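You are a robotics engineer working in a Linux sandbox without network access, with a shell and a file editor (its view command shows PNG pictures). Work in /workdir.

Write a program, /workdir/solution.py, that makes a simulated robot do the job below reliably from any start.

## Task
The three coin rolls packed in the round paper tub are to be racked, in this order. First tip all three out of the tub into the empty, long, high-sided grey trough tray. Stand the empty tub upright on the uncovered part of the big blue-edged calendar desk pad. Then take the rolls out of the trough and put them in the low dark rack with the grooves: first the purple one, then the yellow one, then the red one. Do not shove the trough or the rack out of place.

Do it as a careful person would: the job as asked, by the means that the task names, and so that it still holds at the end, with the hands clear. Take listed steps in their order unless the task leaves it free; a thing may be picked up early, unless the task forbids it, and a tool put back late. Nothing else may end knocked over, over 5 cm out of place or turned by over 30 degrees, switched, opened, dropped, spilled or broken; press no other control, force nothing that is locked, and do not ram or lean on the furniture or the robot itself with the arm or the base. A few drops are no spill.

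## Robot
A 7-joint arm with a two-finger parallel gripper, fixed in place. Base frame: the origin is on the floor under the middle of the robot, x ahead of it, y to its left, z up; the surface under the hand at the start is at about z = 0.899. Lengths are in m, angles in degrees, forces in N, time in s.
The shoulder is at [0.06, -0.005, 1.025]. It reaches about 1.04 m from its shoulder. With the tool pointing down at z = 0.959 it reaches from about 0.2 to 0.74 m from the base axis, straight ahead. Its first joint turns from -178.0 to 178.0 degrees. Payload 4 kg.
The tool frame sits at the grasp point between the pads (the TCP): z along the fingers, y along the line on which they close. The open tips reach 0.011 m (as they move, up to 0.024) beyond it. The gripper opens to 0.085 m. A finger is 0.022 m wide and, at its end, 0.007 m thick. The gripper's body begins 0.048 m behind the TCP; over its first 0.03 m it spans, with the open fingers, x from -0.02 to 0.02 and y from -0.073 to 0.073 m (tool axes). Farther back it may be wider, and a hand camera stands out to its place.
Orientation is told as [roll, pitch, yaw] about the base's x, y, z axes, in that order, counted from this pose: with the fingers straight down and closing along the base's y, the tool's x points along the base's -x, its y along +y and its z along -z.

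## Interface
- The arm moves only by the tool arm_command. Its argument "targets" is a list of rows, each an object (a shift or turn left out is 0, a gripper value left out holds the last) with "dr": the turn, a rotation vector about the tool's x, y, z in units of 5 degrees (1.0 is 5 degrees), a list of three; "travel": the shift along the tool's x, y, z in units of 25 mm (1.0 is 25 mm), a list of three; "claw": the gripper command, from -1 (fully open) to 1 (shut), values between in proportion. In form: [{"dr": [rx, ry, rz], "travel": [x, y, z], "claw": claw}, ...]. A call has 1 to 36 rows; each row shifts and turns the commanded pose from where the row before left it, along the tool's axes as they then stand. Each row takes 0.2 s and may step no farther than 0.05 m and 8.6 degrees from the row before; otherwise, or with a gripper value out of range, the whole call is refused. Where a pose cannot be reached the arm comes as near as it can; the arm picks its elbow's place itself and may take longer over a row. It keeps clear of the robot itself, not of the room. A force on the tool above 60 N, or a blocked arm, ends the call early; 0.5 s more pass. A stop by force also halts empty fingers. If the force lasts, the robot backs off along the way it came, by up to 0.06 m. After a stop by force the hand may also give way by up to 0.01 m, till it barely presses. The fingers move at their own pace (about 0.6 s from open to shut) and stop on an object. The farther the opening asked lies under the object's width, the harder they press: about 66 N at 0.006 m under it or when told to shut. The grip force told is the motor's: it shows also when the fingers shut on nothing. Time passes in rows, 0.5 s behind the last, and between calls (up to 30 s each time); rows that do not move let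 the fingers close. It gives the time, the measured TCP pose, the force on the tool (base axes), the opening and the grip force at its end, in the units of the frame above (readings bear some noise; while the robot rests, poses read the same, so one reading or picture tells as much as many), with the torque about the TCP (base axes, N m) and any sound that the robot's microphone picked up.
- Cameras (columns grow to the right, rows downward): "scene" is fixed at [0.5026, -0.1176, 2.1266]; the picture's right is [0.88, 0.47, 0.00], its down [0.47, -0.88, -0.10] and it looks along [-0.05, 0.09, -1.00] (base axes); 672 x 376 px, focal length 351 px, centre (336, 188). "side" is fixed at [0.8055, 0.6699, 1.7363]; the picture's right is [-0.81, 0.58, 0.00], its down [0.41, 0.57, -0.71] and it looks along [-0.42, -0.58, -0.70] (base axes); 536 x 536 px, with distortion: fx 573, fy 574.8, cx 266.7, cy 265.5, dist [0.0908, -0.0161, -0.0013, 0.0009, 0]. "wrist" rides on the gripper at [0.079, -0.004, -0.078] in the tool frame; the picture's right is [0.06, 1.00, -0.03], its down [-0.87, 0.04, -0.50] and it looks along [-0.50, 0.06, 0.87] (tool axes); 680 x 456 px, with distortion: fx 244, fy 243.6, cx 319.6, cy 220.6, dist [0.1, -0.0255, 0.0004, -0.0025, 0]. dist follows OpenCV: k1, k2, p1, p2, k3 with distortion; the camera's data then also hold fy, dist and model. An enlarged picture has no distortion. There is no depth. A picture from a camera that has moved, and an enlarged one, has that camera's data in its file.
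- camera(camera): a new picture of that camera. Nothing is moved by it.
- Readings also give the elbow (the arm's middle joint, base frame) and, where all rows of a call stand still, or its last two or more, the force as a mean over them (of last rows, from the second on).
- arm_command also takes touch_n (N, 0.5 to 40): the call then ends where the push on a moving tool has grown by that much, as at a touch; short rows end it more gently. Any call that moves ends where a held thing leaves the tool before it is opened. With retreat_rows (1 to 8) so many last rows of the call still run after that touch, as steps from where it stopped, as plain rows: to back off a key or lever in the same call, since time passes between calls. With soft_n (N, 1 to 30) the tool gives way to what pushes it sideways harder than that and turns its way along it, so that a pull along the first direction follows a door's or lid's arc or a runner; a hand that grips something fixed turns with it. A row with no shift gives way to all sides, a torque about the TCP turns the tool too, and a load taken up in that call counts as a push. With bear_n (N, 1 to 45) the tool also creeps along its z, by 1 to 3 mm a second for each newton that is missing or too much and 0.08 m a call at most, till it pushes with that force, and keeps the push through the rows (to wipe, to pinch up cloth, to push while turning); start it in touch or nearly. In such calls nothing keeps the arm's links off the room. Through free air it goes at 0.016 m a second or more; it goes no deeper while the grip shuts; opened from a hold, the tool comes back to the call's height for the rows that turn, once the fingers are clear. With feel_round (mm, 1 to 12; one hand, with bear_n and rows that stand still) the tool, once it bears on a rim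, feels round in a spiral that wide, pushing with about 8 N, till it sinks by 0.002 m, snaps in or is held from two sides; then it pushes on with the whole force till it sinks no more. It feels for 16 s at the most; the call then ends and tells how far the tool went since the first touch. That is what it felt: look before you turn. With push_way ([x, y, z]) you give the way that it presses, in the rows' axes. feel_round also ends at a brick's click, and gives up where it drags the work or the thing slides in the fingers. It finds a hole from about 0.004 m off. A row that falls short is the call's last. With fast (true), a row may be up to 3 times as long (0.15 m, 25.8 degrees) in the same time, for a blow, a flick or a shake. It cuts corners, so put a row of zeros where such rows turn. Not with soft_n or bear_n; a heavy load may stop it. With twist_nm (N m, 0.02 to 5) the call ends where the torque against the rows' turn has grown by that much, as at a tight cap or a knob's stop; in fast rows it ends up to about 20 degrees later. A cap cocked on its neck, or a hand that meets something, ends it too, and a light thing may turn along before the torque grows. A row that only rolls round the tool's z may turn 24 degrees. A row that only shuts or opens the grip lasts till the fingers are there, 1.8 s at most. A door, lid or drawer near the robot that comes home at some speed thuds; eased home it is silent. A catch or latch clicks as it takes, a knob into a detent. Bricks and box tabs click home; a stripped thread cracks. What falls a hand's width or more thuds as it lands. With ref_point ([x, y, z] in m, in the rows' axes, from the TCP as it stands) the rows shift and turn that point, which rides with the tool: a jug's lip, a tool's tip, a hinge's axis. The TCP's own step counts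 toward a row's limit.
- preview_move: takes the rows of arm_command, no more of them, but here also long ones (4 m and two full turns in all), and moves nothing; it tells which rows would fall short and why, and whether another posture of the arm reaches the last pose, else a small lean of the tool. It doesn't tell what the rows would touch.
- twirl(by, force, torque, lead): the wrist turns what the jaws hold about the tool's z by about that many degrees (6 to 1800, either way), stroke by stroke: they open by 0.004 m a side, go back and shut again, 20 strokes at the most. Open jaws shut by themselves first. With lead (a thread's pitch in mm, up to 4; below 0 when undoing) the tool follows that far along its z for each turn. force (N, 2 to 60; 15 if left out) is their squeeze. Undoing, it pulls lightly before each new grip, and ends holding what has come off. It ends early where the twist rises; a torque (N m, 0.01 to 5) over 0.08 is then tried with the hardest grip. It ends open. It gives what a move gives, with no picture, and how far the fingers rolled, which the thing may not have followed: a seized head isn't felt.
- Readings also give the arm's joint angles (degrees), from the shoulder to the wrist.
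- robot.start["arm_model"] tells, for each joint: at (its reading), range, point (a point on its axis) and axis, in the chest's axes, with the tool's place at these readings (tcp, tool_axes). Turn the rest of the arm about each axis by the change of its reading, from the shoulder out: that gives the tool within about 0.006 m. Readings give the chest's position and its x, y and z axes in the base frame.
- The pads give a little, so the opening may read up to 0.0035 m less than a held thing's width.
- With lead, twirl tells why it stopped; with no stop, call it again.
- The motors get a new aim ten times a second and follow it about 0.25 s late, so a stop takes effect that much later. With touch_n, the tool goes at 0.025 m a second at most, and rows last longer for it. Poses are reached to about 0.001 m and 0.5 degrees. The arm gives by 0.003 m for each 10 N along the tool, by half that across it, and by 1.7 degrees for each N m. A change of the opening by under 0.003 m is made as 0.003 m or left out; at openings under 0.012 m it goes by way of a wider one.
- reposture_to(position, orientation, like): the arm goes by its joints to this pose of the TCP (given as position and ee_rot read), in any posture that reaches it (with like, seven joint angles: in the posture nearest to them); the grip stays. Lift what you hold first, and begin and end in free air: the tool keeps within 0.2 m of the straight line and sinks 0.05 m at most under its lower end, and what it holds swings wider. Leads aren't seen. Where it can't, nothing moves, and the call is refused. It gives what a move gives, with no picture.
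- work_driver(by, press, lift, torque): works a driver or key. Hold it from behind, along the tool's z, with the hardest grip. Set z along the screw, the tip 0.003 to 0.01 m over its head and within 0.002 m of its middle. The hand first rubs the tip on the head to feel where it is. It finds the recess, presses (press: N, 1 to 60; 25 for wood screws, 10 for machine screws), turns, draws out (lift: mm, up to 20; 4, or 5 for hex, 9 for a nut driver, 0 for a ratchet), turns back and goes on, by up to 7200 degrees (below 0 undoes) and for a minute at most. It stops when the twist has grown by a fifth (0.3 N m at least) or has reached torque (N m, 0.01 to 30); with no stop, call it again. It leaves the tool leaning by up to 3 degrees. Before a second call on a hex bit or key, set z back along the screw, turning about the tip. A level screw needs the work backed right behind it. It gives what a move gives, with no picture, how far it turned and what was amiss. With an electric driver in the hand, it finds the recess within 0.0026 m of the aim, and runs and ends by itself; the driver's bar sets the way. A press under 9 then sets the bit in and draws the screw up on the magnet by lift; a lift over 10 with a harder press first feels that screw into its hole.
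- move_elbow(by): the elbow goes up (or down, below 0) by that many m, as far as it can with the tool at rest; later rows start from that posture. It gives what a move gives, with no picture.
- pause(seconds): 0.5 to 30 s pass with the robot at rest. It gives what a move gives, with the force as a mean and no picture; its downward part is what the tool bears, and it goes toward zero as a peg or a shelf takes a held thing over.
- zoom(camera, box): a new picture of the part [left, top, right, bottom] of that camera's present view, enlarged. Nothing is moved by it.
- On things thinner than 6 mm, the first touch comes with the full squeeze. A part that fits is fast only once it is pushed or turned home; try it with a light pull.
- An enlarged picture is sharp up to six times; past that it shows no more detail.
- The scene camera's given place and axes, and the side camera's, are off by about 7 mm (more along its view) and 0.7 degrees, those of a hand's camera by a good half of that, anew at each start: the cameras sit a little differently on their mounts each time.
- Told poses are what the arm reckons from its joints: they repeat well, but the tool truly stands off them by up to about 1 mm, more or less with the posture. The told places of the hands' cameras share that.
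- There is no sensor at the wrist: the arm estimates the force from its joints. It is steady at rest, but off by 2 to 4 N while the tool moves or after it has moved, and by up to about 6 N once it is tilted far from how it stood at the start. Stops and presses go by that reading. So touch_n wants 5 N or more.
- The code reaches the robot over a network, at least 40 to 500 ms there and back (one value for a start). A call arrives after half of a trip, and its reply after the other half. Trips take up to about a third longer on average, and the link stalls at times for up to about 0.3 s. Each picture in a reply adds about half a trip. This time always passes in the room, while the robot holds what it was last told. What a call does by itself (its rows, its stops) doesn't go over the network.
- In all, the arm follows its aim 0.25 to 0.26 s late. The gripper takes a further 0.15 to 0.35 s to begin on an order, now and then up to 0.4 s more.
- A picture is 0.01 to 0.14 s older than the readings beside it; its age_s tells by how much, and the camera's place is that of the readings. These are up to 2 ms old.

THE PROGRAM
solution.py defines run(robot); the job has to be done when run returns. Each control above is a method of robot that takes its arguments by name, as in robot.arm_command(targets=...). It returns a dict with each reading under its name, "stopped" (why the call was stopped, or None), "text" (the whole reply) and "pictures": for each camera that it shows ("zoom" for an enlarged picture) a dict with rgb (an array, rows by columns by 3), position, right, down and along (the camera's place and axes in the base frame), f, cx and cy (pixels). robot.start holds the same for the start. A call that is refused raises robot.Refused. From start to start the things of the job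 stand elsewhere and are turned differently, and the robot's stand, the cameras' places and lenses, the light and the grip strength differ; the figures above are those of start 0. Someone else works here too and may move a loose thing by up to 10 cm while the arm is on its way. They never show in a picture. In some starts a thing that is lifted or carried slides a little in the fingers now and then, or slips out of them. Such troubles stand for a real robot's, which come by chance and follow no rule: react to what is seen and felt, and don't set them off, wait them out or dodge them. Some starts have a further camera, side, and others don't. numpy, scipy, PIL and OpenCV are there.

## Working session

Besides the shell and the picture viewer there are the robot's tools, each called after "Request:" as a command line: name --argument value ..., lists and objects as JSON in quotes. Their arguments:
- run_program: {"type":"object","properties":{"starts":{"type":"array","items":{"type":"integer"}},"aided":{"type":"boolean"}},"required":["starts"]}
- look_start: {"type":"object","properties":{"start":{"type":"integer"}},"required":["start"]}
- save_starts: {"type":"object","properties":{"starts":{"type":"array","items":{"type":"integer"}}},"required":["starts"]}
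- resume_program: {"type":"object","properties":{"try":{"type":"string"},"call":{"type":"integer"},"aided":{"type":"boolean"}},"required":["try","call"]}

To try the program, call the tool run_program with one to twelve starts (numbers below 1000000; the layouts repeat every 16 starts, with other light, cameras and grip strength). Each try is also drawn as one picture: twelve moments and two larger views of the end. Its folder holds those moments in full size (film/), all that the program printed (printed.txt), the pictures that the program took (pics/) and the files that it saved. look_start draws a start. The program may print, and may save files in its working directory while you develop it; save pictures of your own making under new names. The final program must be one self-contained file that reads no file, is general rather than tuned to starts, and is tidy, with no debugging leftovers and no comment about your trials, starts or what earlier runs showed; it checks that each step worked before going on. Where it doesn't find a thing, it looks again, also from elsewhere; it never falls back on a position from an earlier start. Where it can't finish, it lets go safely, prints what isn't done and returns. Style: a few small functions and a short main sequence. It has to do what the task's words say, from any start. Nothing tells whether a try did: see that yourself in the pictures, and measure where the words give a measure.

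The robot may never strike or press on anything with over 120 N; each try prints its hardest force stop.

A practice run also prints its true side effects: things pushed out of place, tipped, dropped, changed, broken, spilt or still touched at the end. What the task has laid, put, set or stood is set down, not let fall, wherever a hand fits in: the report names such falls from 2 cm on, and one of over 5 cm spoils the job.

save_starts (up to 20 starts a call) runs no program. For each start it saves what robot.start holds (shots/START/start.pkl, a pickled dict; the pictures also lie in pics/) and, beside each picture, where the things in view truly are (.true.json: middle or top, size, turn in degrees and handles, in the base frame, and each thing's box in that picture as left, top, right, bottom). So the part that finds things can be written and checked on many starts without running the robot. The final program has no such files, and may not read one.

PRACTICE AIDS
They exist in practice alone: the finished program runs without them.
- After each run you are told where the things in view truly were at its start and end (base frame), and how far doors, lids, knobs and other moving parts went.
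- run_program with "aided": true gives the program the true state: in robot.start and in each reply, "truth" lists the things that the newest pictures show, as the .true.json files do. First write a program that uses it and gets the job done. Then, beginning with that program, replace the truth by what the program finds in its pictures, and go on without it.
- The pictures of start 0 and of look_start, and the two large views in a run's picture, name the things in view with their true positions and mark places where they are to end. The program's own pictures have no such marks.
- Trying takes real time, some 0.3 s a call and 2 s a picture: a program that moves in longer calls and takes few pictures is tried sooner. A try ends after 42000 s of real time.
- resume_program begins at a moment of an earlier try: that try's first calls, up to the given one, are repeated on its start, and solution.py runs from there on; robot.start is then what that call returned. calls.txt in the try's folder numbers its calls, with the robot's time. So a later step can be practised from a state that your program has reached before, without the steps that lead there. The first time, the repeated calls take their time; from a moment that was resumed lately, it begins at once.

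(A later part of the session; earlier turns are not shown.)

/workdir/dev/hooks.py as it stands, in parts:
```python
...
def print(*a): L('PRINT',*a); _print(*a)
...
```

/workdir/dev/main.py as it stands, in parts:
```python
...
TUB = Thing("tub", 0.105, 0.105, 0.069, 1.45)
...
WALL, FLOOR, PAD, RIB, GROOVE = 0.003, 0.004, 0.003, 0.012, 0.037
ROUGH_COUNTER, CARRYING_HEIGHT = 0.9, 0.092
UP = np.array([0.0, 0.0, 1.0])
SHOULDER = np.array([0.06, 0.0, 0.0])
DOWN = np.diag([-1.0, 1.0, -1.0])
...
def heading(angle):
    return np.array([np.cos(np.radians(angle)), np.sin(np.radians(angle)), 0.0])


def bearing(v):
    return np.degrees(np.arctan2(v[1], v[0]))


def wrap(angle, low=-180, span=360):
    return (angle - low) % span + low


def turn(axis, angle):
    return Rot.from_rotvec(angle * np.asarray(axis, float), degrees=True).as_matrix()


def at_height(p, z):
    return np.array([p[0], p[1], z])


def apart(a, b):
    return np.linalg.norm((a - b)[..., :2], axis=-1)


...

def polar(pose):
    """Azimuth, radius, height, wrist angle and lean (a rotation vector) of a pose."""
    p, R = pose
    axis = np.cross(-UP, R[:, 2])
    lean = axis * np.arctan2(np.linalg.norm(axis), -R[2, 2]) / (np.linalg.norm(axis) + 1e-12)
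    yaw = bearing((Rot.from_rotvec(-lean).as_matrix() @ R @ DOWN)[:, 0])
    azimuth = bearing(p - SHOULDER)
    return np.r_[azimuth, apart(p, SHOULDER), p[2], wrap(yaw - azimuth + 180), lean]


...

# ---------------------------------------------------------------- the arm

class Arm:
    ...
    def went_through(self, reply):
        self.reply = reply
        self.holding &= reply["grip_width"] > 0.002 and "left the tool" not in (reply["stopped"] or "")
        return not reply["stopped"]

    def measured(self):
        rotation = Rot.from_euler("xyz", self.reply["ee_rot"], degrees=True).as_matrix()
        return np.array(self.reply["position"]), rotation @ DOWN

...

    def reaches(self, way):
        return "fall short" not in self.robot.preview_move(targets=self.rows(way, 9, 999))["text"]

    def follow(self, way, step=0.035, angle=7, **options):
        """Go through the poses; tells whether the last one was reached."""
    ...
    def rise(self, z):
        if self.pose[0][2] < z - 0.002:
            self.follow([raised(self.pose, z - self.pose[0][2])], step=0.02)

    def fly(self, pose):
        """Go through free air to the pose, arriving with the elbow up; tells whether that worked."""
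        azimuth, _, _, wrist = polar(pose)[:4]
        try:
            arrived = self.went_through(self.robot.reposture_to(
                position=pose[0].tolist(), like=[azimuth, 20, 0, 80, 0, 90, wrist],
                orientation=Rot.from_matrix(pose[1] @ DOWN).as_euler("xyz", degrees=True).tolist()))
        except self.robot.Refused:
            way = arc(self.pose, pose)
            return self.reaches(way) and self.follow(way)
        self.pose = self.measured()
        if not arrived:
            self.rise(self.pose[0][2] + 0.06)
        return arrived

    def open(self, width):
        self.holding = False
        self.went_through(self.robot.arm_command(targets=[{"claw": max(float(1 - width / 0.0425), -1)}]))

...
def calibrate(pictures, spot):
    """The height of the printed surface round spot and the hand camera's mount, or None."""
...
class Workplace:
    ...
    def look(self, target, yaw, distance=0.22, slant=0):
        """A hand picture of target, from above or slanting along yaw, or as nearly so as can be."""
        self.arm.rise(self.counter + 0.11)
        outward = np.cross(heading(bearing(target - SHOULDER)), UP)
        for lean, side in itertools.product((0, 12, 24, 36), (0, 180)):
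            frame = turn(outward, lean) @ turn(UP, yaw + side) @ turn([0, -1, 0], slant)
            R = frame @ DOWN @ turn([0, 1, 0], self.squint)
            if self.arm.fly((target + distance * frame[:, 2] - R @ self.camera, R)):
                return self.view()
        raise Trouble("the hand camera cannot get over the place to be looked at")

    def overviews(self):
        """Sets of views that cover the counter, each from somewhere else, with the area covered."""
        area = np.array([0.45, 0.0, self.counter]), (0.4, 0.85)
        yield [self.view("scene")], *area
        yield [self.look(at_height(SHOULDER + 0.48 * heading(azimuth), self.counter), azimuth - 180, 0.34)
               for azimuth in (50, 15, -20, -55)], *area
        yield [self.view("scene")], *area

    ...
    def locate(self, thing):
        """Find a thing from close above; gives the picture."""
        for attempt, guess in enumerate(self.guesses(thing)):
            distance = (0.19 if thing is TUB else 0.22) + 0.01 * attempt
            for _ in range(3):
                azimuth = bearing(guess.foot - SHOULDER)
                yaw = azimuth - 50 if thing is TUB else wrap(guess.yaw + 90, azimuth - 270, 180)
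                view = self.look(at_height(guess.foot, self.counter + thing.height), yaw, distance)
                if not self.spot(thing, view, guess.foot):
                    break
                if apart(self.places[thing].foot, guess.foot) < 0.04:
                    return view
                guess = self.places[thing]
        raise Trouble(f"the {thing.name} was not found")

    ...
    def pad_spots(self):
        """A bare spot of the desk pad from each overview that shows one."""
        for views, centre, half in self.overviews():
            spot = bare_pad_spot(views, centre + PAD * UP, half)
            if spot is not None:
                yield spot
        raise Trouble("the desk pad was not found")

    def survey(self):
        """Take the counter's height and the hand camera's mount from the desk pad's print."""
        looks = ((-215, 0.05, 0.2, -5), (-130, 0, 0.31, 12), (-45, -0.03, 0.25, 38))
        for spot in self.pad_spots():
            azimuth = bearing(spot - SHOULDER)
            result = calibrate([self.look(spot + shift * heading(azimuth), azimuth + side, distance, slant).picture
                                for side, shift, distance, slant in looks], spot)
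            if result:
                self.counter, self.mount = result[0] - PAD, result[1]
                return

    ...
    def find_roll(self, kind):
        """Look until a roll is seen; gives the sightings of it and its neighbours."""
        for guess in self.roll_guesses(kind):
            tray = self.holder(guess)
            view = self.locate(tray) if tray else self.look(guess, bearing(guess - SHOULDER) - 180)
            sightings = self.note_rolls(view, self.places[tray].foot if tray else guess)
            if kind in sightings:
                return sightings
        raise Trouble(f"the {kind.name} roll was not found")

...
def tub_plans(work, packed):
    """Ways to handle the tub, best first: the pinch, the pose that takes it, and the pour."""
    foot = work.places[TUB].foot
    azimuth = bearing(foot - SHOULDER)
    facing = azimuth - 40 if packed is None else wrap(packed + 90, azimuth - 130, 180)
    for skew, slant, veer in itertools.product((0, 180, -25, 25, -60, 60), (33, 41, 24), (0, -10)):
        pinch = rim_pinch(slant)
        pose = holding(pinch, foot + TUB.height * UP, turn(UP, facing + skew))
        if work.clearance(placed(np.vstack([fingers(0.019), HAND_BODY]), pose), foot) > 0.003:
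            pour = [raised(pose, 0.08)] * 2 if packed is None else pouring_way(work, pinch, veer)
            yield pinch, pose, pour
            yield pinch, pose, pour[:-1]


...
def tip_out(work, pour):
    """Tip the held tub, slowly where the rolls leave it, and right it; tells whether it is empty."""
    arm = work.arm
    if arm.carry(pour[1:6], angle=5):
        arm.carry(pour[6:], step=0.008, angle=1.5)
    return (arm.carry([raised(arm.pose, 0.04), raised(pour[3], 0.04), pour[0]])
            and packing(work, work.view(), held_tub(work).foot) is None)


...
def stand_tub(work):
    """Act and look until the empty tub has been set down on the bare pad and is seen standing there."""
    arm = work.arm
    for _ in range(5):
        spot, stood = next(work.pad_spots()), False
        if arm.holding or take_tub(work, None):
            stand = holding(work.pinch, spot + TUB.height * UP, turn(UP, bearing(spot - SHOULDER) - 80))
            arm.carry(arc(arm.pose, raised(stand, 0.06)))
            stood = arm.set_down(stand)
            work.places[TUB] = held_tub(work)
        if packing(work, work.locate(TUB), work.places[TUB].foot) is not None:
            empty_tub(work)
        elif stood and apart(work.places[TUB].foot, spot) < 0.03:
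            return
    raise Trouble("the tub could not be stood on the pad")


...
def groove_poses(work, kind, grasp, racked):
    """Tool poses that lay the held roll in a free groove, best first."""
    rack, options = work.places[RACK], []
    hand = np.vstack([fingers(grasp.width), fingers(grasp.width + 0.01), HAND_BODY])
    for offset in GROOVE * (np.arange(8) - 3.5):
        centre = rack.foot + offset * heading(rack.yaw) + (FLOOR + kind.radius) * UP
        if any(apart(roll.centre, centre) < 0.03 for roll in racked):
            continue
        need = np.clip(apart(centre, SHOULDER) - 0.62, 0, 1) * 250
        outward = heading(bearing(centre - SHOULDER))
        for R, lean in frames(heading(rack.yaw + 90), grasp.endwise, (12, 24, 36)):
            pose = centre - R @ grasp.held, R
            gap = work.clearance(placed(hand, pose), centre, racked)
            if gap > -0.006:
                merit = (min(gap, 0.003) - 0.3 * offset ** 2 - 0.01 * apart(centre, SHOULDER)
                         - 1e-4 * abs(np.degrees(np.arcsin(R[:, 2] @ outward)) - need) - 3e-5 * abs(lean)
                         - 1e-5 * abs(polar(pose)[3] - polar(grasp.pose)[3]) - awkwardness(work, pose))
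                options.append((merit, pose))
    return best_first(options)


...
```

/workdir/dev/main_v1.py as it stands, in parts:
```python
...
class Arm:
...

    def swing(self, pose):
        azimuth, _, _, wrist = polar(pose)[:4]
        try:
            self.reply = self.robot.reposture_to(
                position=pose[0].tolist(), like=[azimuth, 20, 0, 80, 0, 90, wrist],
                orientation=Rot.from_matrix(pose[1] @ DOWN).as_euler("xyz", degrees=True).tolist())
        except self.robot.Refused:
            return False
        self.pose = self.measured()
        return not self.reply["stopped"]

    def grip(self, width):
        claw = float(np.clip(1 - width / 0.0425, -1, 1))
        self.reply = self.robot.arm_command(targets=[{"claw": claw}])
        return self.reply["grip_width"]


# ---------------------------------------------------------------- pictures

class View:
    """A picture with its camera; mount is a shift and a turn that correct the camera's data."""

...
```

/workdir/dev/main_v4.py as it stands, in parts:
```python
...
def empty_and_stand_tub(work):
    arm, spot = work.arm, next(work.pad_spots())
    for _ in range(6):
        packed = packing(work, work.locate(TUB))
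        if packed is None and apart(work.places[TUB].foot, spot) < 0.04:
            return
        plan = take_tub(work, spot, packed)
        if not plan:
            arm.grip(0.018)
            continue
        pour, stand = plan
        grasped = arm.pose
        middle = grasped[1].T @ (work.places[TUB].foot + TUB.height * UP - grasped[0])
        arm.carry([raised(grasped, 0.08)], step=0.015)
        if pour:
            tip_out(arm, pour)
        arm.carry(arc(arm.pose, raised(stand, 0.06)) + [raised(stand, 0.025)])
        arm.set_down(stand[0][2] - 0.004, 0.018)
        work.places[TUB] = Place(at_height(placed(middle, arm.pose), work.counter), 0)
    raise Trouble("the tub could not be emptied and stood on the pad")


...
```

```bash
cd /workdir/dev; cp main.py main_v6.py; python - <<'E'
s=open('main.py').read()
def rep(a,b,n=1):
    global s
    assert s.count(a)==n,(a,s.count(a))
    s=s.replace(a,b)
import re
old=s[s.index('def polar(pose)'):s.index('# ---------------------------------------------------------------- the arm')]
rep(old,'''def azimuth(p):
    return bearing(p - SHOULDER)


def leaning(R):
    """The rotation vector that takes the tool from pointing straight down to pointing as R does."""
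    axis = np.cross(-UP, R[:, 2])
    return axis * np.arctan2(np.linalg.norm(axis), -R[2, 2]) / (np.linalg.norm(axis) + 1e-12)


def wrist_angle(pose):
    p, R = pose
    return wrap(bearing(Rot.from_rotvec(-leaning(R)).apply(R[:, 0])) - azimuth(p))


def path(start, goal):
    """Poses on the straight line from start to goal that do not wind up the wrist."""
    a, b = (np.r_[p, wrist_angle((p, R)), leaning(R)] for p, R in (start, goal))
    return [(x[:3], Rot.from_rotvec(x[4:]).as_matrix() @ turn(UP, azimuth(x[:3]) + x[3] - 180) @ DOWN)
            for x in np.linspace(a, b, int(abs(b[3] - a[3]) / 45) + 2)[1:]]


def aloft(pose):
    """The pose drawn in to an easy reach and raised clear of all that stands on the counter."""
    p, R = pose
    return at_height(SHOULDER + min(apart(p, SHOULDER), 0.58) * heading(azimuth(p)), max(p[2], FLYING_LEVEL)), R


''')
rep("ROUGH_COUNTER, CARRYING_HEIGHT = 0.9, 0.092","ROUGH_COUNTER, FLYING_LEVEL, CARRYING_HEIGHT = 0.9, 1.12, 0.092")
s=re.sub(r'polar\((pose|grasp\.pose|\(top, R\))\)\[3\]',r'wrist_angle(\1)',s)
s=re.sub(r'\barc\(','path(',s)
old=s[s.index('    def fly(self'):s.index('    def open(self')]
rep(old,'''    def swing(self, pose):
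        """Go high through the air to the pose, if it can be by the joints, which leaves the elbow up."""
        self.follow([aloft(self.pose)])
        self.rise(FLYING_LEVEL - 0.01)
        try:
            self.went_through(self.robot.reposture_to(
                position=pose[0].tolist(), like=[azimuth(pose[0]), 20, 0, 80, 0, 90, wrist_angle(pose)],
                orientation=Rot.from_matrix(pose[1] @ DOWN).as_euler("xyz", degrees=True).tolist()))
            self.pose = self.measured()
        except self.robot.Refused:
            pass

    def fly(self, pose):
        """Go to the pose from above; tells whether that worked."""
        if "no clear posture" in self.preview(path(self.pose, pose)):
            return False
        self.swing(aloft(pose))
        way = path(self.pose, aloft(pose)) + [pose]
        return self.reaches(way) and self.follow(way)

''')
rep('''    def reaches(self, way):
        return "fall short" not in self.robot.preview_move(targets=self.rows(way, 9, 999))["text"]
''','''    def preview(self, way):
        return self.robot.preview_move(targets=self.rows(way, 9, 999))["text"]

    def reaches(self, way):
        return "fall short" not in self.preview(way)
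''')
rep("heading(bearing(target - SHOULDER))","heading(azimuth(target))")
rep('''        yield [self.look(at_height(SHOULDER + 0.48 * heading(azimuth), self.counter), azimuth - 180, 0.34)
               for azimuth in (50, 15, -20, -55)], *area''','''        yield [self.look(at_height(SHOULDER + 0.48 * heading(angle), self.counter), angle - 180, 0.34)
               for angle in (50, 15, -20, -55)], *area''')
rep('''                azimuth = bearing(guess.foot - SHOULDER)
                yaw = azimuth - 50 if thing is TUB else wrap(guess.yaw + 90, azimuth - 270, 180)
''','''                outward = azimuth(guess.foot)
                yaw = outward - 50 if thing is TUB else wrap(guess.yaw + 90, outward - 270, 180)
''')
rep('''            azimuth = bearing(spot - SHOULDER)
            result = calibrate([self.look(spot + shift * heading(azimuth), azimuth + side, distance, slant).picture''','''            outward = azimuth(spot)
            result = calibrate([self.look(spot + shift * heading(outward), outward + side, distance, slant).picture''')
rep("bearing(guess - SHOULDER)","azimuth(guess)")
rep('''    azimuth = bearing(foot - SHOULDER)
    facing = azimuth - 40 if packed is None else wrap(packed + 90, azimuth - 130, 180)''','''    facing = azimuth(foot) - 40 if packed is None else wrap(packed + 90, azimuth(foot) - 130, 180)''')
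rep("turn(UP, bearing(spot - SHOULDER) - 80)","turn(UP, azimuth(spot) - 80)")
rep("heading(bearing(centre - SHOULDER))","heading(azimuth(centre))")
rep('''    arm = work.arm
    for _ in range(5):
        spot, stood = next(work.pad_spots()), False
''','''    arm, spot = work.arm, next(work.pad_spots())
    for _ in range(5):
        stood = False
''')
open('main.py','w').write(s)
E
grep -n "polar\|SHOULDER)" main.py; grep -h "preview" ../runs/03[67]*/log.txt | sed 's/.*preview//' | sed 's/[0-9.]\+/N/g' | sort | uniq -c | sort -rn | head -5
cat > ../solution.py <<'E'
def run(robot):
    for rows in ([{"travel":[-30,0,0]}],[{"dr":[0,0,30]},{"dr":[0,0,30]}],[{"dr":[0,0,-30]}],[{"travel":[-16,0,0]}],[{"travel":[1,0,0]}]):
        r=robot.preview_move(targets=rows); print(r["text"][:600]); 
    print(list(r.keys()))
E
```

```text
81:    return bearing(p - SHOULDER)
105:    return at_height(SHOULDER + min(apart(p, SHOULDER), 0.58) * heading(azimuth(p)), max(p[2], FLYING_LEVEL)), R
862:        need = np.clip(apart(centre, SHOULDER) - 0.62, 0, 1) * 250
868:                merit = (min(gap, 0.003) - 0.3 * offset ** 2 - 0.01 * apart(centre, SHOULDER)
     29   row N (row N: joint N at its end (N is at the shoulder); short by N m and N degrees; no clear posture reac
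     15   row N (row N: joint N at its end (N is at the shoulder); short by N m and N degrees; no clear posture rea
     13   row N, N (row N: joint N at its end (N is at the shoulder); short by N m and N degrees; no clear posture 
     11   row N, N, N, N (row N: joint N at its end (N is at the shoulder); short by N m and N degrees; no clear po
      4   row N, N, N (row N: joint N at its end (N is at the shoulder); short by N m and N degrees; no clear postu
```

Request:
resume_program --try "036_start61" --call 1 --aided true

```text
start 61: the program ran to its end; ended at 1 s after 5 calls; force stops 0; side effects: none; picture: runs/038_start61/film.png
truly, at the start (base frame, m): paper tub middle [0.447, 0.193, 0.931], turned -99.0 degrees; narrow tray middle [0.439, -0.038, 0.921], turned 1.0 degrees; desk pad top [0.442, 0.385, 0.899], turned -87.0 degrees; two euro coin roll middle [0.462, 0.191, 0.913], turned -99.0 degrees; coin roll tray middle [0.444, -0.43, 0.905], turned 80.0 degrees; one euro coin roll middle [0.43, 0.196, 0.912], turned 77.0 degrees; five cent coin roll middle [0.444, 0.194, 0.93], turned -100.0 degrees; player card middle [0.581, -0.009, 0.944], turned -87.0 degrees; ok key middle [0.591, 0.108, 0.93], slid to -0.0 (shut 0.0, open 0.002); pay out key middle [0.588, 0.16, 0.93], slid to -0.0 (shut 0.0, open 0.002); player card middle [0.617, -0.007, 0.944], turned -87.0 degrees; plus ten key middle [0.629, 0.11, 0.93], slid to -0.0 (shut 0.0, open 0.002); plus five key middle [0.626, 0.162, 0.93], slid to -0.0 (shut 0.0, open 0.002); player card middle [0.653, -0.005, 0.944], turned -87.0 degrees; zero key middle [0.576, -0.116, 0.916], slid to -0.0 (shut 0.0, open 0.002); one key middle [0.601, -0.114, 0.916], slid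 to -0.0 (shut 0.0, open 0.002)
truly, at the end (base frame, m): paper tub middle [0.447, 0.193, 0.931], turned -99.0 degrees; narrow tray middle [0.439, -0.038, 0.921], turned 1.0 degrees; desk pad top [0.442, 0.385, 0.899], turned -87.0 degrees; two euro coin roll middle [0.462, 0.191, 0.913], turned -99.0 degrees; coin roll tray middle [0.444, -0.43, 0.905], turned 80.0 degrees; one euro coin roll middle [0.43, 0.196, 0.912], turned 77.0 degrees; five cent coin roll middle [0.444, 0.194, 0.93], turned -100.0 degrees; player card middle [0.581, -0.009, 0.944], turned -87.0 degrees; ok key middle [0.591, 0.108, 0.93], slid to -0.0 (shut 0.0, open 0.002); pay out key middle [0.588, 0.16, 0.93], slid to -0.0 (shut 0.0, open 0.002); player card middle [0.617, -0.007, 0.944], turned -87.0 degrees; plus ten key middle [0.629, 0.11, 0.93], slid to -0.0 (shut 0.0, open 0.002); plus five key middle [0.626, 0.162, 0.93], slid to -0.0 (shut 0.0, open 0.002); player card middle [0.653, -0.005, 0.944], turned -87.0 degrees; zero key middle [0.576, -0.116, 0.916], slid to -0.0 (shut 0.0, open 0.002); one key middle [0.601, -0.114, 0.916], slid to -0.0 (shut 0.0, open 0.002)
truly, parts that move: ok key slides from 0 (shut) to 2 (open) mm: -0 at the start, -0 to -0 on the way, -0 at the end; pay out key slides from 0 (shut) to 2 (open) mm: -0 at the start, -0 to -0 on the way, -0 at the end; plus ten key slides from 0 (shut) to 2 (open) mm: -0 at the start, -0 to -0 on the way, -0 at the end; plus five key slides from 0 (shut) to 2 (open) mm: -0 at the start, -0 to -0 on the way, -0 at the end; zero key slides from 0 (shut) to 2 (open) mm: -0 at the start, -0 to -0 on the way, -0 at the end; one key slides from 0 (shut) to 2 (open) mm: -0 at the start, -0 to -0 on the way, -0 at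 the end
would fall short: row 1 (row 1: joint 1, 6 at its end (1 is at the shoulder); short by 0.531 m and 0.0 degrees; no clear posture reaches the last pose from here)
every row is in reach
would fall short: row 1 (row 1: joint 6, 7 at its end (1 is at the shoulder); short by 0.002 m and 92.0 degrees; another posture of the arm reaches the last pose)
would fall short: row 1 (row 1: joint 1, 6 at its end (1 is at the shoulder); short by 0.181 m and 0.0 degrees; no clear posture reaches the last pose from here)
every row is in reach
['stopped', 'text', 'every row is in reach', 'truth', 'pictures']
```

```bash
cd /workdir; wc -l dev/main.py; sed -n 1,420p dev/main.py
```

```text
1003 dev/main.py
"""Tip three coin rolls from a tub into a trough, stand the tub on the desk pad, rack the rolls.

Lengths are in metres and angles in degrees. A pose is (position, rotation matrix) of the tool.
"""
import itertools
from collections import namedtuple

import cv2
import numpy as np
from scipy.optimize import least_squares
from scipy.spatial.transform import Rotation as Rot

Thing = namedtuple("Thing", "name length width height least_match")
Kind = namedtuple("Kind", "name length radius hues saturation")
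Place = namedtuple("Place", "foot yaw")
Roll = namedtuple("Roll", "kind centre axis")
Style = namedtuple("Style", "endwise firm leans shifts depths plays")
Grasp = namedtuple("Grasp", "pose opening width endwise held firm")

TUB = Thing("tub", 0.105, 0.105, 0.069, 1.45)
TROUGH = Thing("trough", 0.300, 0.142, 0.049, 1.75)
RACK = Thing("rack", 0.300, 0.125, 0.018, 2.1)
KINDS = (Kind("purple", 0.057, 0.0130, (-112, -40), 0.135),
         Kind("yellow", 0.060, 0.0117, (32, 80), 0.22),
         Kind("red", 0.069, 0.0107, (-30, 30), 0.28))
WALL, FLOOR, PAD, RIB, GROOVE = 0.003, 0.004, 0.003, 0.012, 0.037
ROUGH_COUNTER, FLYING_LEVEL, CARRYING_HEIGHT = 0.9, 1.12, 0.092
UP = np.array([0.0, 0.0, 1.0])
SHOULDER = np.array([0.06, 0.0, 0.0])
DOWN = np.diag([-1.0, 1.0, -1.0])
CELL = 0.003


class Trouble(Exception):
    """A step of the job cannot be done."""


# ---------------------------------------------------------------- geometry

def heading(angle):
    return np.array([np.cos(np.radians(angle)), np.sin(np.radians(angle)), 0.0])


def bearing(v):
    return np.degrees(np.arctan2(v[1], v[0]))


def wrap(angle, low=-180, span=360):
    return (angle - low) % span + low


def turn(axis, angle):
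    return Rot.from_rotvec(angle * np.asarray(axis, float), degrees=True).as_matrix()


def at_height(p, z):
    return np.array([p[0], p[1], z])


def apart(a, b):
    return np.linalg.norm((a - b)[..., :2], axis=-1)


def raised(pose, by):
    return pose[0] + by * UP, pose[1]


def backed(pose, by):
    return pose[0] - by * pose[1][:, 2], pose[1]


def local(points, place):
    return (points - place.foot) @ turn(UP, place.yaw)


def same_place(a, b):
    return apart(a.foot, b.foot) < 0.009 and abs(wrap(a.yaw - b.yaw, -90, 180)) < 2.3


def azimuth(p):
    return bearing(p - SHOULDER)


def leaning(R):
    """The rotation vector that takes the tool from pointing straight down to pointing as R does."""
    axis = np.cross(-UP, R[:, 2])
    return axis * np.arctan2(np.linalg.norm(axis), -R[2, 2]) / (np.linalg.norm(axis) + 1e-12)


def wrist_angle(pose):
    p, R = pose
    return wrap(bearing(Rot.from_rotvec(-leaning(R)).apply(R[:, 0])) - azimuth(p))


def path(start, goal):
    """Poses on the straight line from start to goal that do not wind up the wrist."""
    a, b = (np.r_[p, wrist_angle((p, R)), leaning(R)] for p, R in (start, goal))
    return [(x[:3], Rot.from_rotvec(x[4:]).as_matrix() @ turn(UP, azimuth(x[:3]) + x[3] - 180) @ DOWN)
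            for x in np.linspace(a, b, int(abs(b[3] - a[3]) / 45) + 2)[1:]]


def aloft(pose):
    """The pose drawn in to an easy reach and raised clear of all that stands on the counter."""
    p, R = pose
    return at_height(SHOULDER + min(apart(p, SHOULDER), 0.58) * heading(azimuth(p)), max(p[2], FLYING_LEVEL)), R


# ---------------------------------------------------------------- the arm

class Arm:
    """Moves the tool through poses in the base frame."""

    def __init__(self, robot):
        self.robot, self.reply, self.holding = robot, robot.start, False
        self.pose = self.taken_at = self.measured()

    def went_through(self, reply):
        self.reply = reply
        self.holding &= reply["grip_width"] > 0.002 and "left the tool" not in (reply["stopped"] or "")
        return not reply["stopped"]

    def measured(self):
        rotation = Rot.from_euler("xyz", self.reply["ee_rot"], degrees=True).as_matrix()
        return np.array(self.reply["position"]), rotation @ DOWN

    def rows(self, way, step, angle):
        (p, R), rows = self.pose, []
        for q, Q in way:
            spin = Rot.from_matrix(R.T @ Q).as_rotvec(degrees=True)
            count = int(max(np.linalg.norm(q - p) / step, np.linalg.norm(spin) / angle)) + 1
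            for _ in range(count):
                rows.append({"dr": (spin / count / 5).tolist(),
                             "travel": (R.T @ (q - p) / count / 0.025).tolist()})
                R = R @ turn(spin, 1 / count)
            p, R = q, Q
        return rows

    def preview(self, way):
        return self.robot.preview_move(targets=self.rows(way, 9, 999))["text"]

    def reaches(self, way):
        return "fall short" not in self.preview(way)

    def follow(self, way, step=0.035, angle=7, **options):
        """Go through the poses; tells whether the last one was reached."""
        rows = self.rows(way, step, angle)
        for i in range(0, len(rows), 36):
            if not self.went_through(self.robot.arm_command(targets=rows[i:i + 36], **options)):
                break
        arrived = not self.reply["stopped"] and np.linalg.norm(self.measured()[0] - way[-1][0]) < 0.006
        self.pose = way[-1] if arrived else self.measured()
        return arrived

    def feel(self, pose):
        """Go gently to the pose or to the first touch; tells how far short of it the tool is."""
        self.follow([pose], step=0.01, touch_n=8)
        return np.linalg.norm(self.pose[0] - pose[0])

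    def rise(self, z):
        if self.pose[0][2] < z - 0.002:
            self.follow([raised(self.pose, z - self.pose[0][2])], step=0.02)

    def swing(self, pose):
        """Go high through the air to the pose, if it can be by the joints, which leaves the elbow up."""
        self.follow([aloft(self.pose)])
        self.rise(FLYING_LEVEL - 0.01)
        try:
            self.went_through(self.robot.reposture_to(
                position=pose[0].tolist(), like=[azimuth(pose[0]), 20, 0, 80, 0, 90, wrist_angle(pose)],
                orientation=Rot.from_matrix(pose[1] @ DOWN).as_euler("xyz", degrees=True).tolist()))
            self.pose = self.measured()
        except self.robot.Refused:
            pass

    def fly(self, pose):
        """Go to the pose from above; tells whether that worked."""
        if "no clear posture" in self.preview(path(self.pose, pose)):
            return False
        self.swing(aloft(pose))
        way = path(self.pose, aloft(pose)) + [pose]
        return self.reaches(way) and self.follow(way)

    def open(self, width):
        self.holding = False
        self.went_through(self.robot.arm_command(targets=[{"claw": max(float(1 - width / 0.0425), -1)}]))

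    def close(self):
        """Shut the fingers; gives the width of what they hold."""
        self.holding, self.taken_at = True, self.pose
        self.went_through(self.robot.arm_command(targets=[{"claw": 1}]))
        return self.reply["grip_width"]

    def carry(self, way, **options):
        """Follow the way only as long as the hand holds something."""
        return self.holding and self.follow(way, **options)

    def set_down(self, pose):
        """Lower what is held until it touches, about at the pose, and let go; False if it was lost before."""
        if self.carry([raised(pose, 0.03)]) or self.holding:
            self.feel(raised(pose, -0.004))
        kept = self.holding
        self.open(self.reply["grip_width"] + 0.011)
        return kept

    def put_back(self):
        self.carry(path(self.pose, raised(self.taken_at, 0.08)), step=0.025)
        self.set_down(self.taken_at)


# ---------------------------------------------------------------- pictures

class View:
    """A picture with its camera; mount is a shift and a turn that correct the camera's data."""

    def __init__(self, picture, mount=np.zeros(6), on_hand=True):
        axes = np.array([picture["right"], picture["down"], picture["along"]]).T
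        self.picture, self.on_hand = picture, on_hand
        self.origin = np.array(picture["position"]) + axes @ mount[:3]
        self.axes = axes @ Rot.from_rotvec(mount[3:]).as_matrix()
        self.lens = np.array([[picture["f"], 0, picture["cx"]],
                              [0, picture.get("fy", picture["f"]), picture["cy"]], [0, 0, 1.0]])
        self.dist = np.array(picture.get("dist", np.zeros(5)), float)

    def image(self):
        return np.log(self.picture["rgb"].astype(np.float32) + 12)

    def sample(self, points):
        """Log colours at a 2D array of points; NaN outside the picture and behind the fingers."""
        x, y, depth = np.moveaxis((points - self.origin) @ self.axes, -1, 0)
        x, y = x / depth, y / depth
        k1, k2, p1, p2, _ = self.dist
        r = x * x + y * y
        u = x * (1 + k1 * r + k2 * r * r) + 2 * p1 * x * y + p2 * (r + 2 * x * x)
        v = y * (1 + k1 * r + k2 * r * r) + 2 * p2 * x * y + p1 * (r + 2 * y * y)
        hidden = (depth < 0) | (r > 3) | (self.on_hand & (y > 0.27))
        u = np.where(hidden, -9, u * self.lens[0, 0] + self.lens[0, 2]).astype(np.float32)
        v = np.where(hidden, -9, v * self.lens[1, 1] + self.lens[1, 2]).astype(np.float32)
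        return cv2.remap(self.image(), u, v, cv2.INTER_LINEAR, borderValue=(np.nan,) * 3)

    def flat(self, points):
        """Coordinates of points in the ideal picture of focal length 1."""
        inner = (points - self.origin) @ self.axes
        return inner[:, :2] / inner[:, 2:]

    def on_plane(self, flat, z):
        rays = np.c_[flat, np.ones(len(flat))] @ self.axes.T
        return self.origin + rays * ((z - self.origin[2]) / rays[:, 2])[:, None]


def appearance(image):
    """Brightness, hue and saturation of log colours, all relative to the light surfaces."""
    light = image.mean(-1)
    tint = image - light[..., None]
    usable = image.max(-1) < np.log(262)
    level = np.percentile(light[usable], 75)
    red, green, blue = np.moveaxis(tint - np.median(tint[usable & (light > level - 0.3)], axis=0), -1, 0)
    a, b = 0.816 * (red - (green + blue) / 2), 0.707 * (green - blue)
    return light - level, np.degrees(np.arctan2(b, a)), np.hypot(a, b)


def top_view(views, centre, half, cell=CELL):
    """A level grid of points round centre and the log colours that the views show there."""
    xs, ys = (np.arange(-h, h, cell) for h in half)
    points = centre + np.stack(np.meshgrid(xs, ys, [0.0], indexing="ij"), -1)[:, :, 0]
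    image = views[0].sample(points)
    for view in views[1:]:
        image = np.where(np.isnan(image), view.sample(points), image)
    return points, image


def blur(image, sigma, unseen=0.0):
    return cv2.GaussianBlur(np.nan_to_num(image, nan=unseen).astype(np.float32), (0, 0), sigma)


def blobs(mask):
    """The connected parts of a mask, as arrays of (row, column), largest first."""
    count, labels, stats, _ = cv2.connectedComponentsWithStats(mask.astype(np.uint8))
    order = 1 + np.argsort(-stats[1:count, cv2.CC_STAT_AREA])
    return [np.argwhere(labels == i) for i in order[:10] if stats[i, cv2.CC_STAT_AREA] > 20]


def outline(thing):
    """Points on a thing's rim and their outward normals, about the middle of its foot."""
    if thing is TUB:
        normals = np.array([heading(a) for a in range(0, 360, 3)])
        return normals * thing.width / 2, normals
    half = np.array([thing.length, thing.width]) / 2
    sides = [(half[k % 2] * heading(90 * k) + t * heading(90 * k + 90), heading(90 * k))
             for k in range(4) for t in np.arange(0.005 - half[1 - k % 2], half[1 - k % 2] - 0.004, CELL)]
    return tuple(np.array(part) for part in zip(*sides))


def search(thing, views, centre, half, avoid=()):
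    """The best match of a thing's outline and inside near centre: its score and its place."""
    points, image = top_view(views, centre + thing.height * UP, half)
    light, hue, saturation = appearance(image)
    gx, gy = np.gradient(cv2.GaussianBlur(light, (0, 0), 0.6))
    power = gx * gx + gy * gy + 0.02 ** 2
    straight, slanted = blur((gx * gx - gy * gy) / power, 0.8), blur(2 * gx * gy / power, 0.8)
    around = 0.4 * ((light > -0.35) & (saturation < 0.2))
    if thing is TUB:
        inside = sum(np.minimum(8 * blur(coloured(kind, hue, saturation), 3), 1) for kind in KINDS)
        inside *= 0.05 if views[0].on_hand else 0.3
    elif thing is RACK:
        inside = 0.6 * ((light < -0.6) & (saturation < 0.2))
    else:
        inside = 0.6 * ((light > -0.9) & (saturation < 0.15)) - 0.5 * np.hypot(straight, slanted)
    allowed = np.all([np.isfinite(light)] + [apart(points, p) > 0.06 for p in avoid], axis=0)
    size = int(np.hypot(thing.length, thing.width) / 2 / CELL) + 7

    def gather(field, offsets, weights=1.0):
        kernel = np.zeros((2 * size + 1,) * 2, np.float32)
        np.add.at(kernel, tuple(np.round(offsets[:, :2] / CELL).astype(int).T + size), weights)
        return cv2.filter2D(field.astype(np.float32), -1, kernel / len(offsets), borderType=cv2.BORDER_CONSTANT)

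    matches = []
    for yaw in [0] if thing is TUB else range(0, 180, 4):
        rim, normals = (part @ turn(UP, yaw).T for part in outline(thing))
        nx, ny, _ = normals.T
        score = allowed * (gather(straight, rim, nx * nx - ny * ny) + gather(slanted, rim, 2 * nx * ny)
                           + gather(inside, np.vstack([0.15 * rim, 0.35 * rim, 0.55 * rim]))
                           + gather(around, rim + 0.015 * normals))
        best = np.unravel_index(score.argmax(), score.shape)
        matches.append((score[best], Place(at_height(points[best], centre[2]), yaw)))
    return max(matches, key=lambda match: match[0])


def refine(thing, view, place, steps=(0.0015, 0.0004)):
    """Shift a thing's outline onto the picture's edges: the place, and the share that is on one."""
    offsets = 0.0004 * np.arange(-60, 61)
    for step in steps:
        rim, normals = (part @ turn(UP, place.yaw).T for part in outline(thing))
        facing_away = ((view.origin - place.foot - rim) * normals).sum(1) < 0
        points = place.foot + rim + np.outer(facing_away | (thing is TUB), thing.height * UP)
        profiles = blur(view.sample(points[:, None] + offsets[:, None] * normals[:, None]).mean(-1), 1.5, np.nan)
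        reach = 3 if thing is TUB else 7
        rise = np.roll(profiles, -reach, axis=1) - np.roll(profiles, reach, axis=1)
        contrast = rise.clip(0) / 2 if thing is TUB else np.abs(rise) / 3
        votes = np.nan_to_num(contrast / (contrast + 0.1))
        moves = step * np.array(list(itertools.product(range(-7, 8), range(-7, 8), range(-4, 5))))
        moves[:, 2] *= 0 if thing is TUB else 8
        effects = np.c_[normals[:, :2], np.cross(rim, normals)[:, 2]]
        tally = votes[np.arange(len(rim)), np.clip(np.round(moves @ effects.T / 0.0004).astype(int) + 60, 0, 120)]
        best = tally.sum(1).argmax()
        place = Place(place.foot + np.r_[moves[best, :2], 0], place.yaw + np.degrees(moves[best, 2]))
    return place, np.mean(tally[best] > 0.25)


def bare_pad_spot(views, centre, half):
    """A roomy point of the light, bare area that lies within a long blue edge, or None."""
    points, image = top_view(views, centre, half)
    light, hue, saturation = appearance(image)
    bare = (blur(light, 1, -2) > -0.3) & (saturation < 0.2)
    room = cv2.distanceTransform(np.pad(bare, 1).astype(np.uint8), cv2.DIST_L2, 5)[1:-1, 1:-1] * CELL
    areas = blobs(room > 0.07)
    for edge in blobs((saturation > 0.25) & (hue > -175) & (hue < -115)):
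        gaps = [np.linalg.norm(area - edge.mean(0), axis=1).min() * CELL for area in areas]
        if np.ptp(edge, axis=0).max() * CELL > 0.16 and min(gaps, default=1) < 0.14:
            area = tuple(areas[np.argmin(gaps)].T)
            return points[area][np.argmax(np.minimum(room[area], 0.1) - 0.2 * apart(points[area], points[area].mean(0)))]
    return None


def calibrate(pictures, spot):
    """The height of the printed surface round spot and the hand camera's mount, or None."""
    features = []
    for view in map(View, pictures):
        points, image = top_view([view], spot, (0.16, 0.16), 0.0007)
        detail = image.mean(-1) - cv2.GaussianBlur(image.mean(-1), (0, 0), 6)
        keys, marks = cv2.SIFT_create(2500, contrastThreshold=0.02).detectAndCompute(
            np.clip(128 + 400 * np.nan_to_num(detail), 0, 255).astype(np.uint8), None)
        if len(keys) < 20:
            return None
        where = points[0, 0] + 0.0007 * np.array([(key.pt[1], key.pt[0], 0) for key in keys])
        features.append((where, marks, view.flat(where)))
    pairs = []
    for (i, a), (j, b) in itertools.combinations(enumerate(features), 2):
        near = (apart(a[0][:, None], b[0]) < 0.035).astype(np.uint8)
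        matches = [m[0] for m in cv2.BFMatcher().knnMatch(a[1], b[1], 2, mask=near)
                   if len(m) == 2 and m[0].distance < 0.7 * m[1].distance]
        pairs.append((i, a[2][[m.queryIdx for m in matches]], j, b[2][[m.trainIdx for m in matches]]))

    def misfit(x):
        views = [View(picture, x[1:]) for picture in pictures]
        gaps = [views[j].flat(views[i].on_plane(a, x[0])) - b for i, a, j, b in pairs]
        return np.r_[250 * np.vstack(gaps).ravel(), x[1:4] / 0.003, x[4:] / 0.004]

    x = np.r_[spot[2], np.zeros(6)]
    for scale in (5, 1.5, 0.6):
        fit = least_squares(misfit, x, loss="cauchy", f_scale=scale, x_scale=1e-3)
        x = fit.x
    agreeing = (np.abs(fit.fun[:-6]).reshape(-1, 2).max(1, initial=0) < 1).sum()
    return (x[0], x[1:]) if agreeing >= 40 else None


def coloured(kind, hue, saturation):
    return (saturation > kind.saturation) & (hue > kind.hues[0]) & (hue < kind.hues[1])


def patches(kind, view):
    """The areas of a picture that have a roll's colour, as flat coordinates."""
    _, hue, saturation = appearance(blur(view.image(), 0.8))
    mask = cv2.morphologyEx(coloured(kind, hue, saturation).astype(np.uint8), cv2.MORPH_OPEN, np.ones((3, 3)))
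    mask = cv2.morphologyEx(mask, cv2.MORPH_CLOSE, np.ones((5, 5)))
    return [cv2.undistortPoints(blob[:, None, ::-1].astype(float), view.lens, view.dist)[:, 0]
            for blob in blobs(mask) if len(blob) > 80]


def long_axis(points):
    return np.linalg.svd(points - points.mean(0), full_matrices=False)[2][0]


def fit_roll(kind, sightings, rest):
    """Fit a cylinder to (view, patch) pairs, level at height rest if it can: the roll, the share that fits."""
    directions = np.array([heading(a)[:2] for a in range(0, 360, 10)]).T
    ring = np.radians(np.arange(0, 360, 6))[:, None]
    extents = [(patch @ directions).max(0) for _, patch in sightings]

    def roll_of(x, y, yaw, rise=0.0, pitch=0.0):
        return Roll(kind, np.array([x / 1000, y / 1000, rest + rise / 1000]), turn(heading(yaw - 90), pitch) @ heading(yaw))
```

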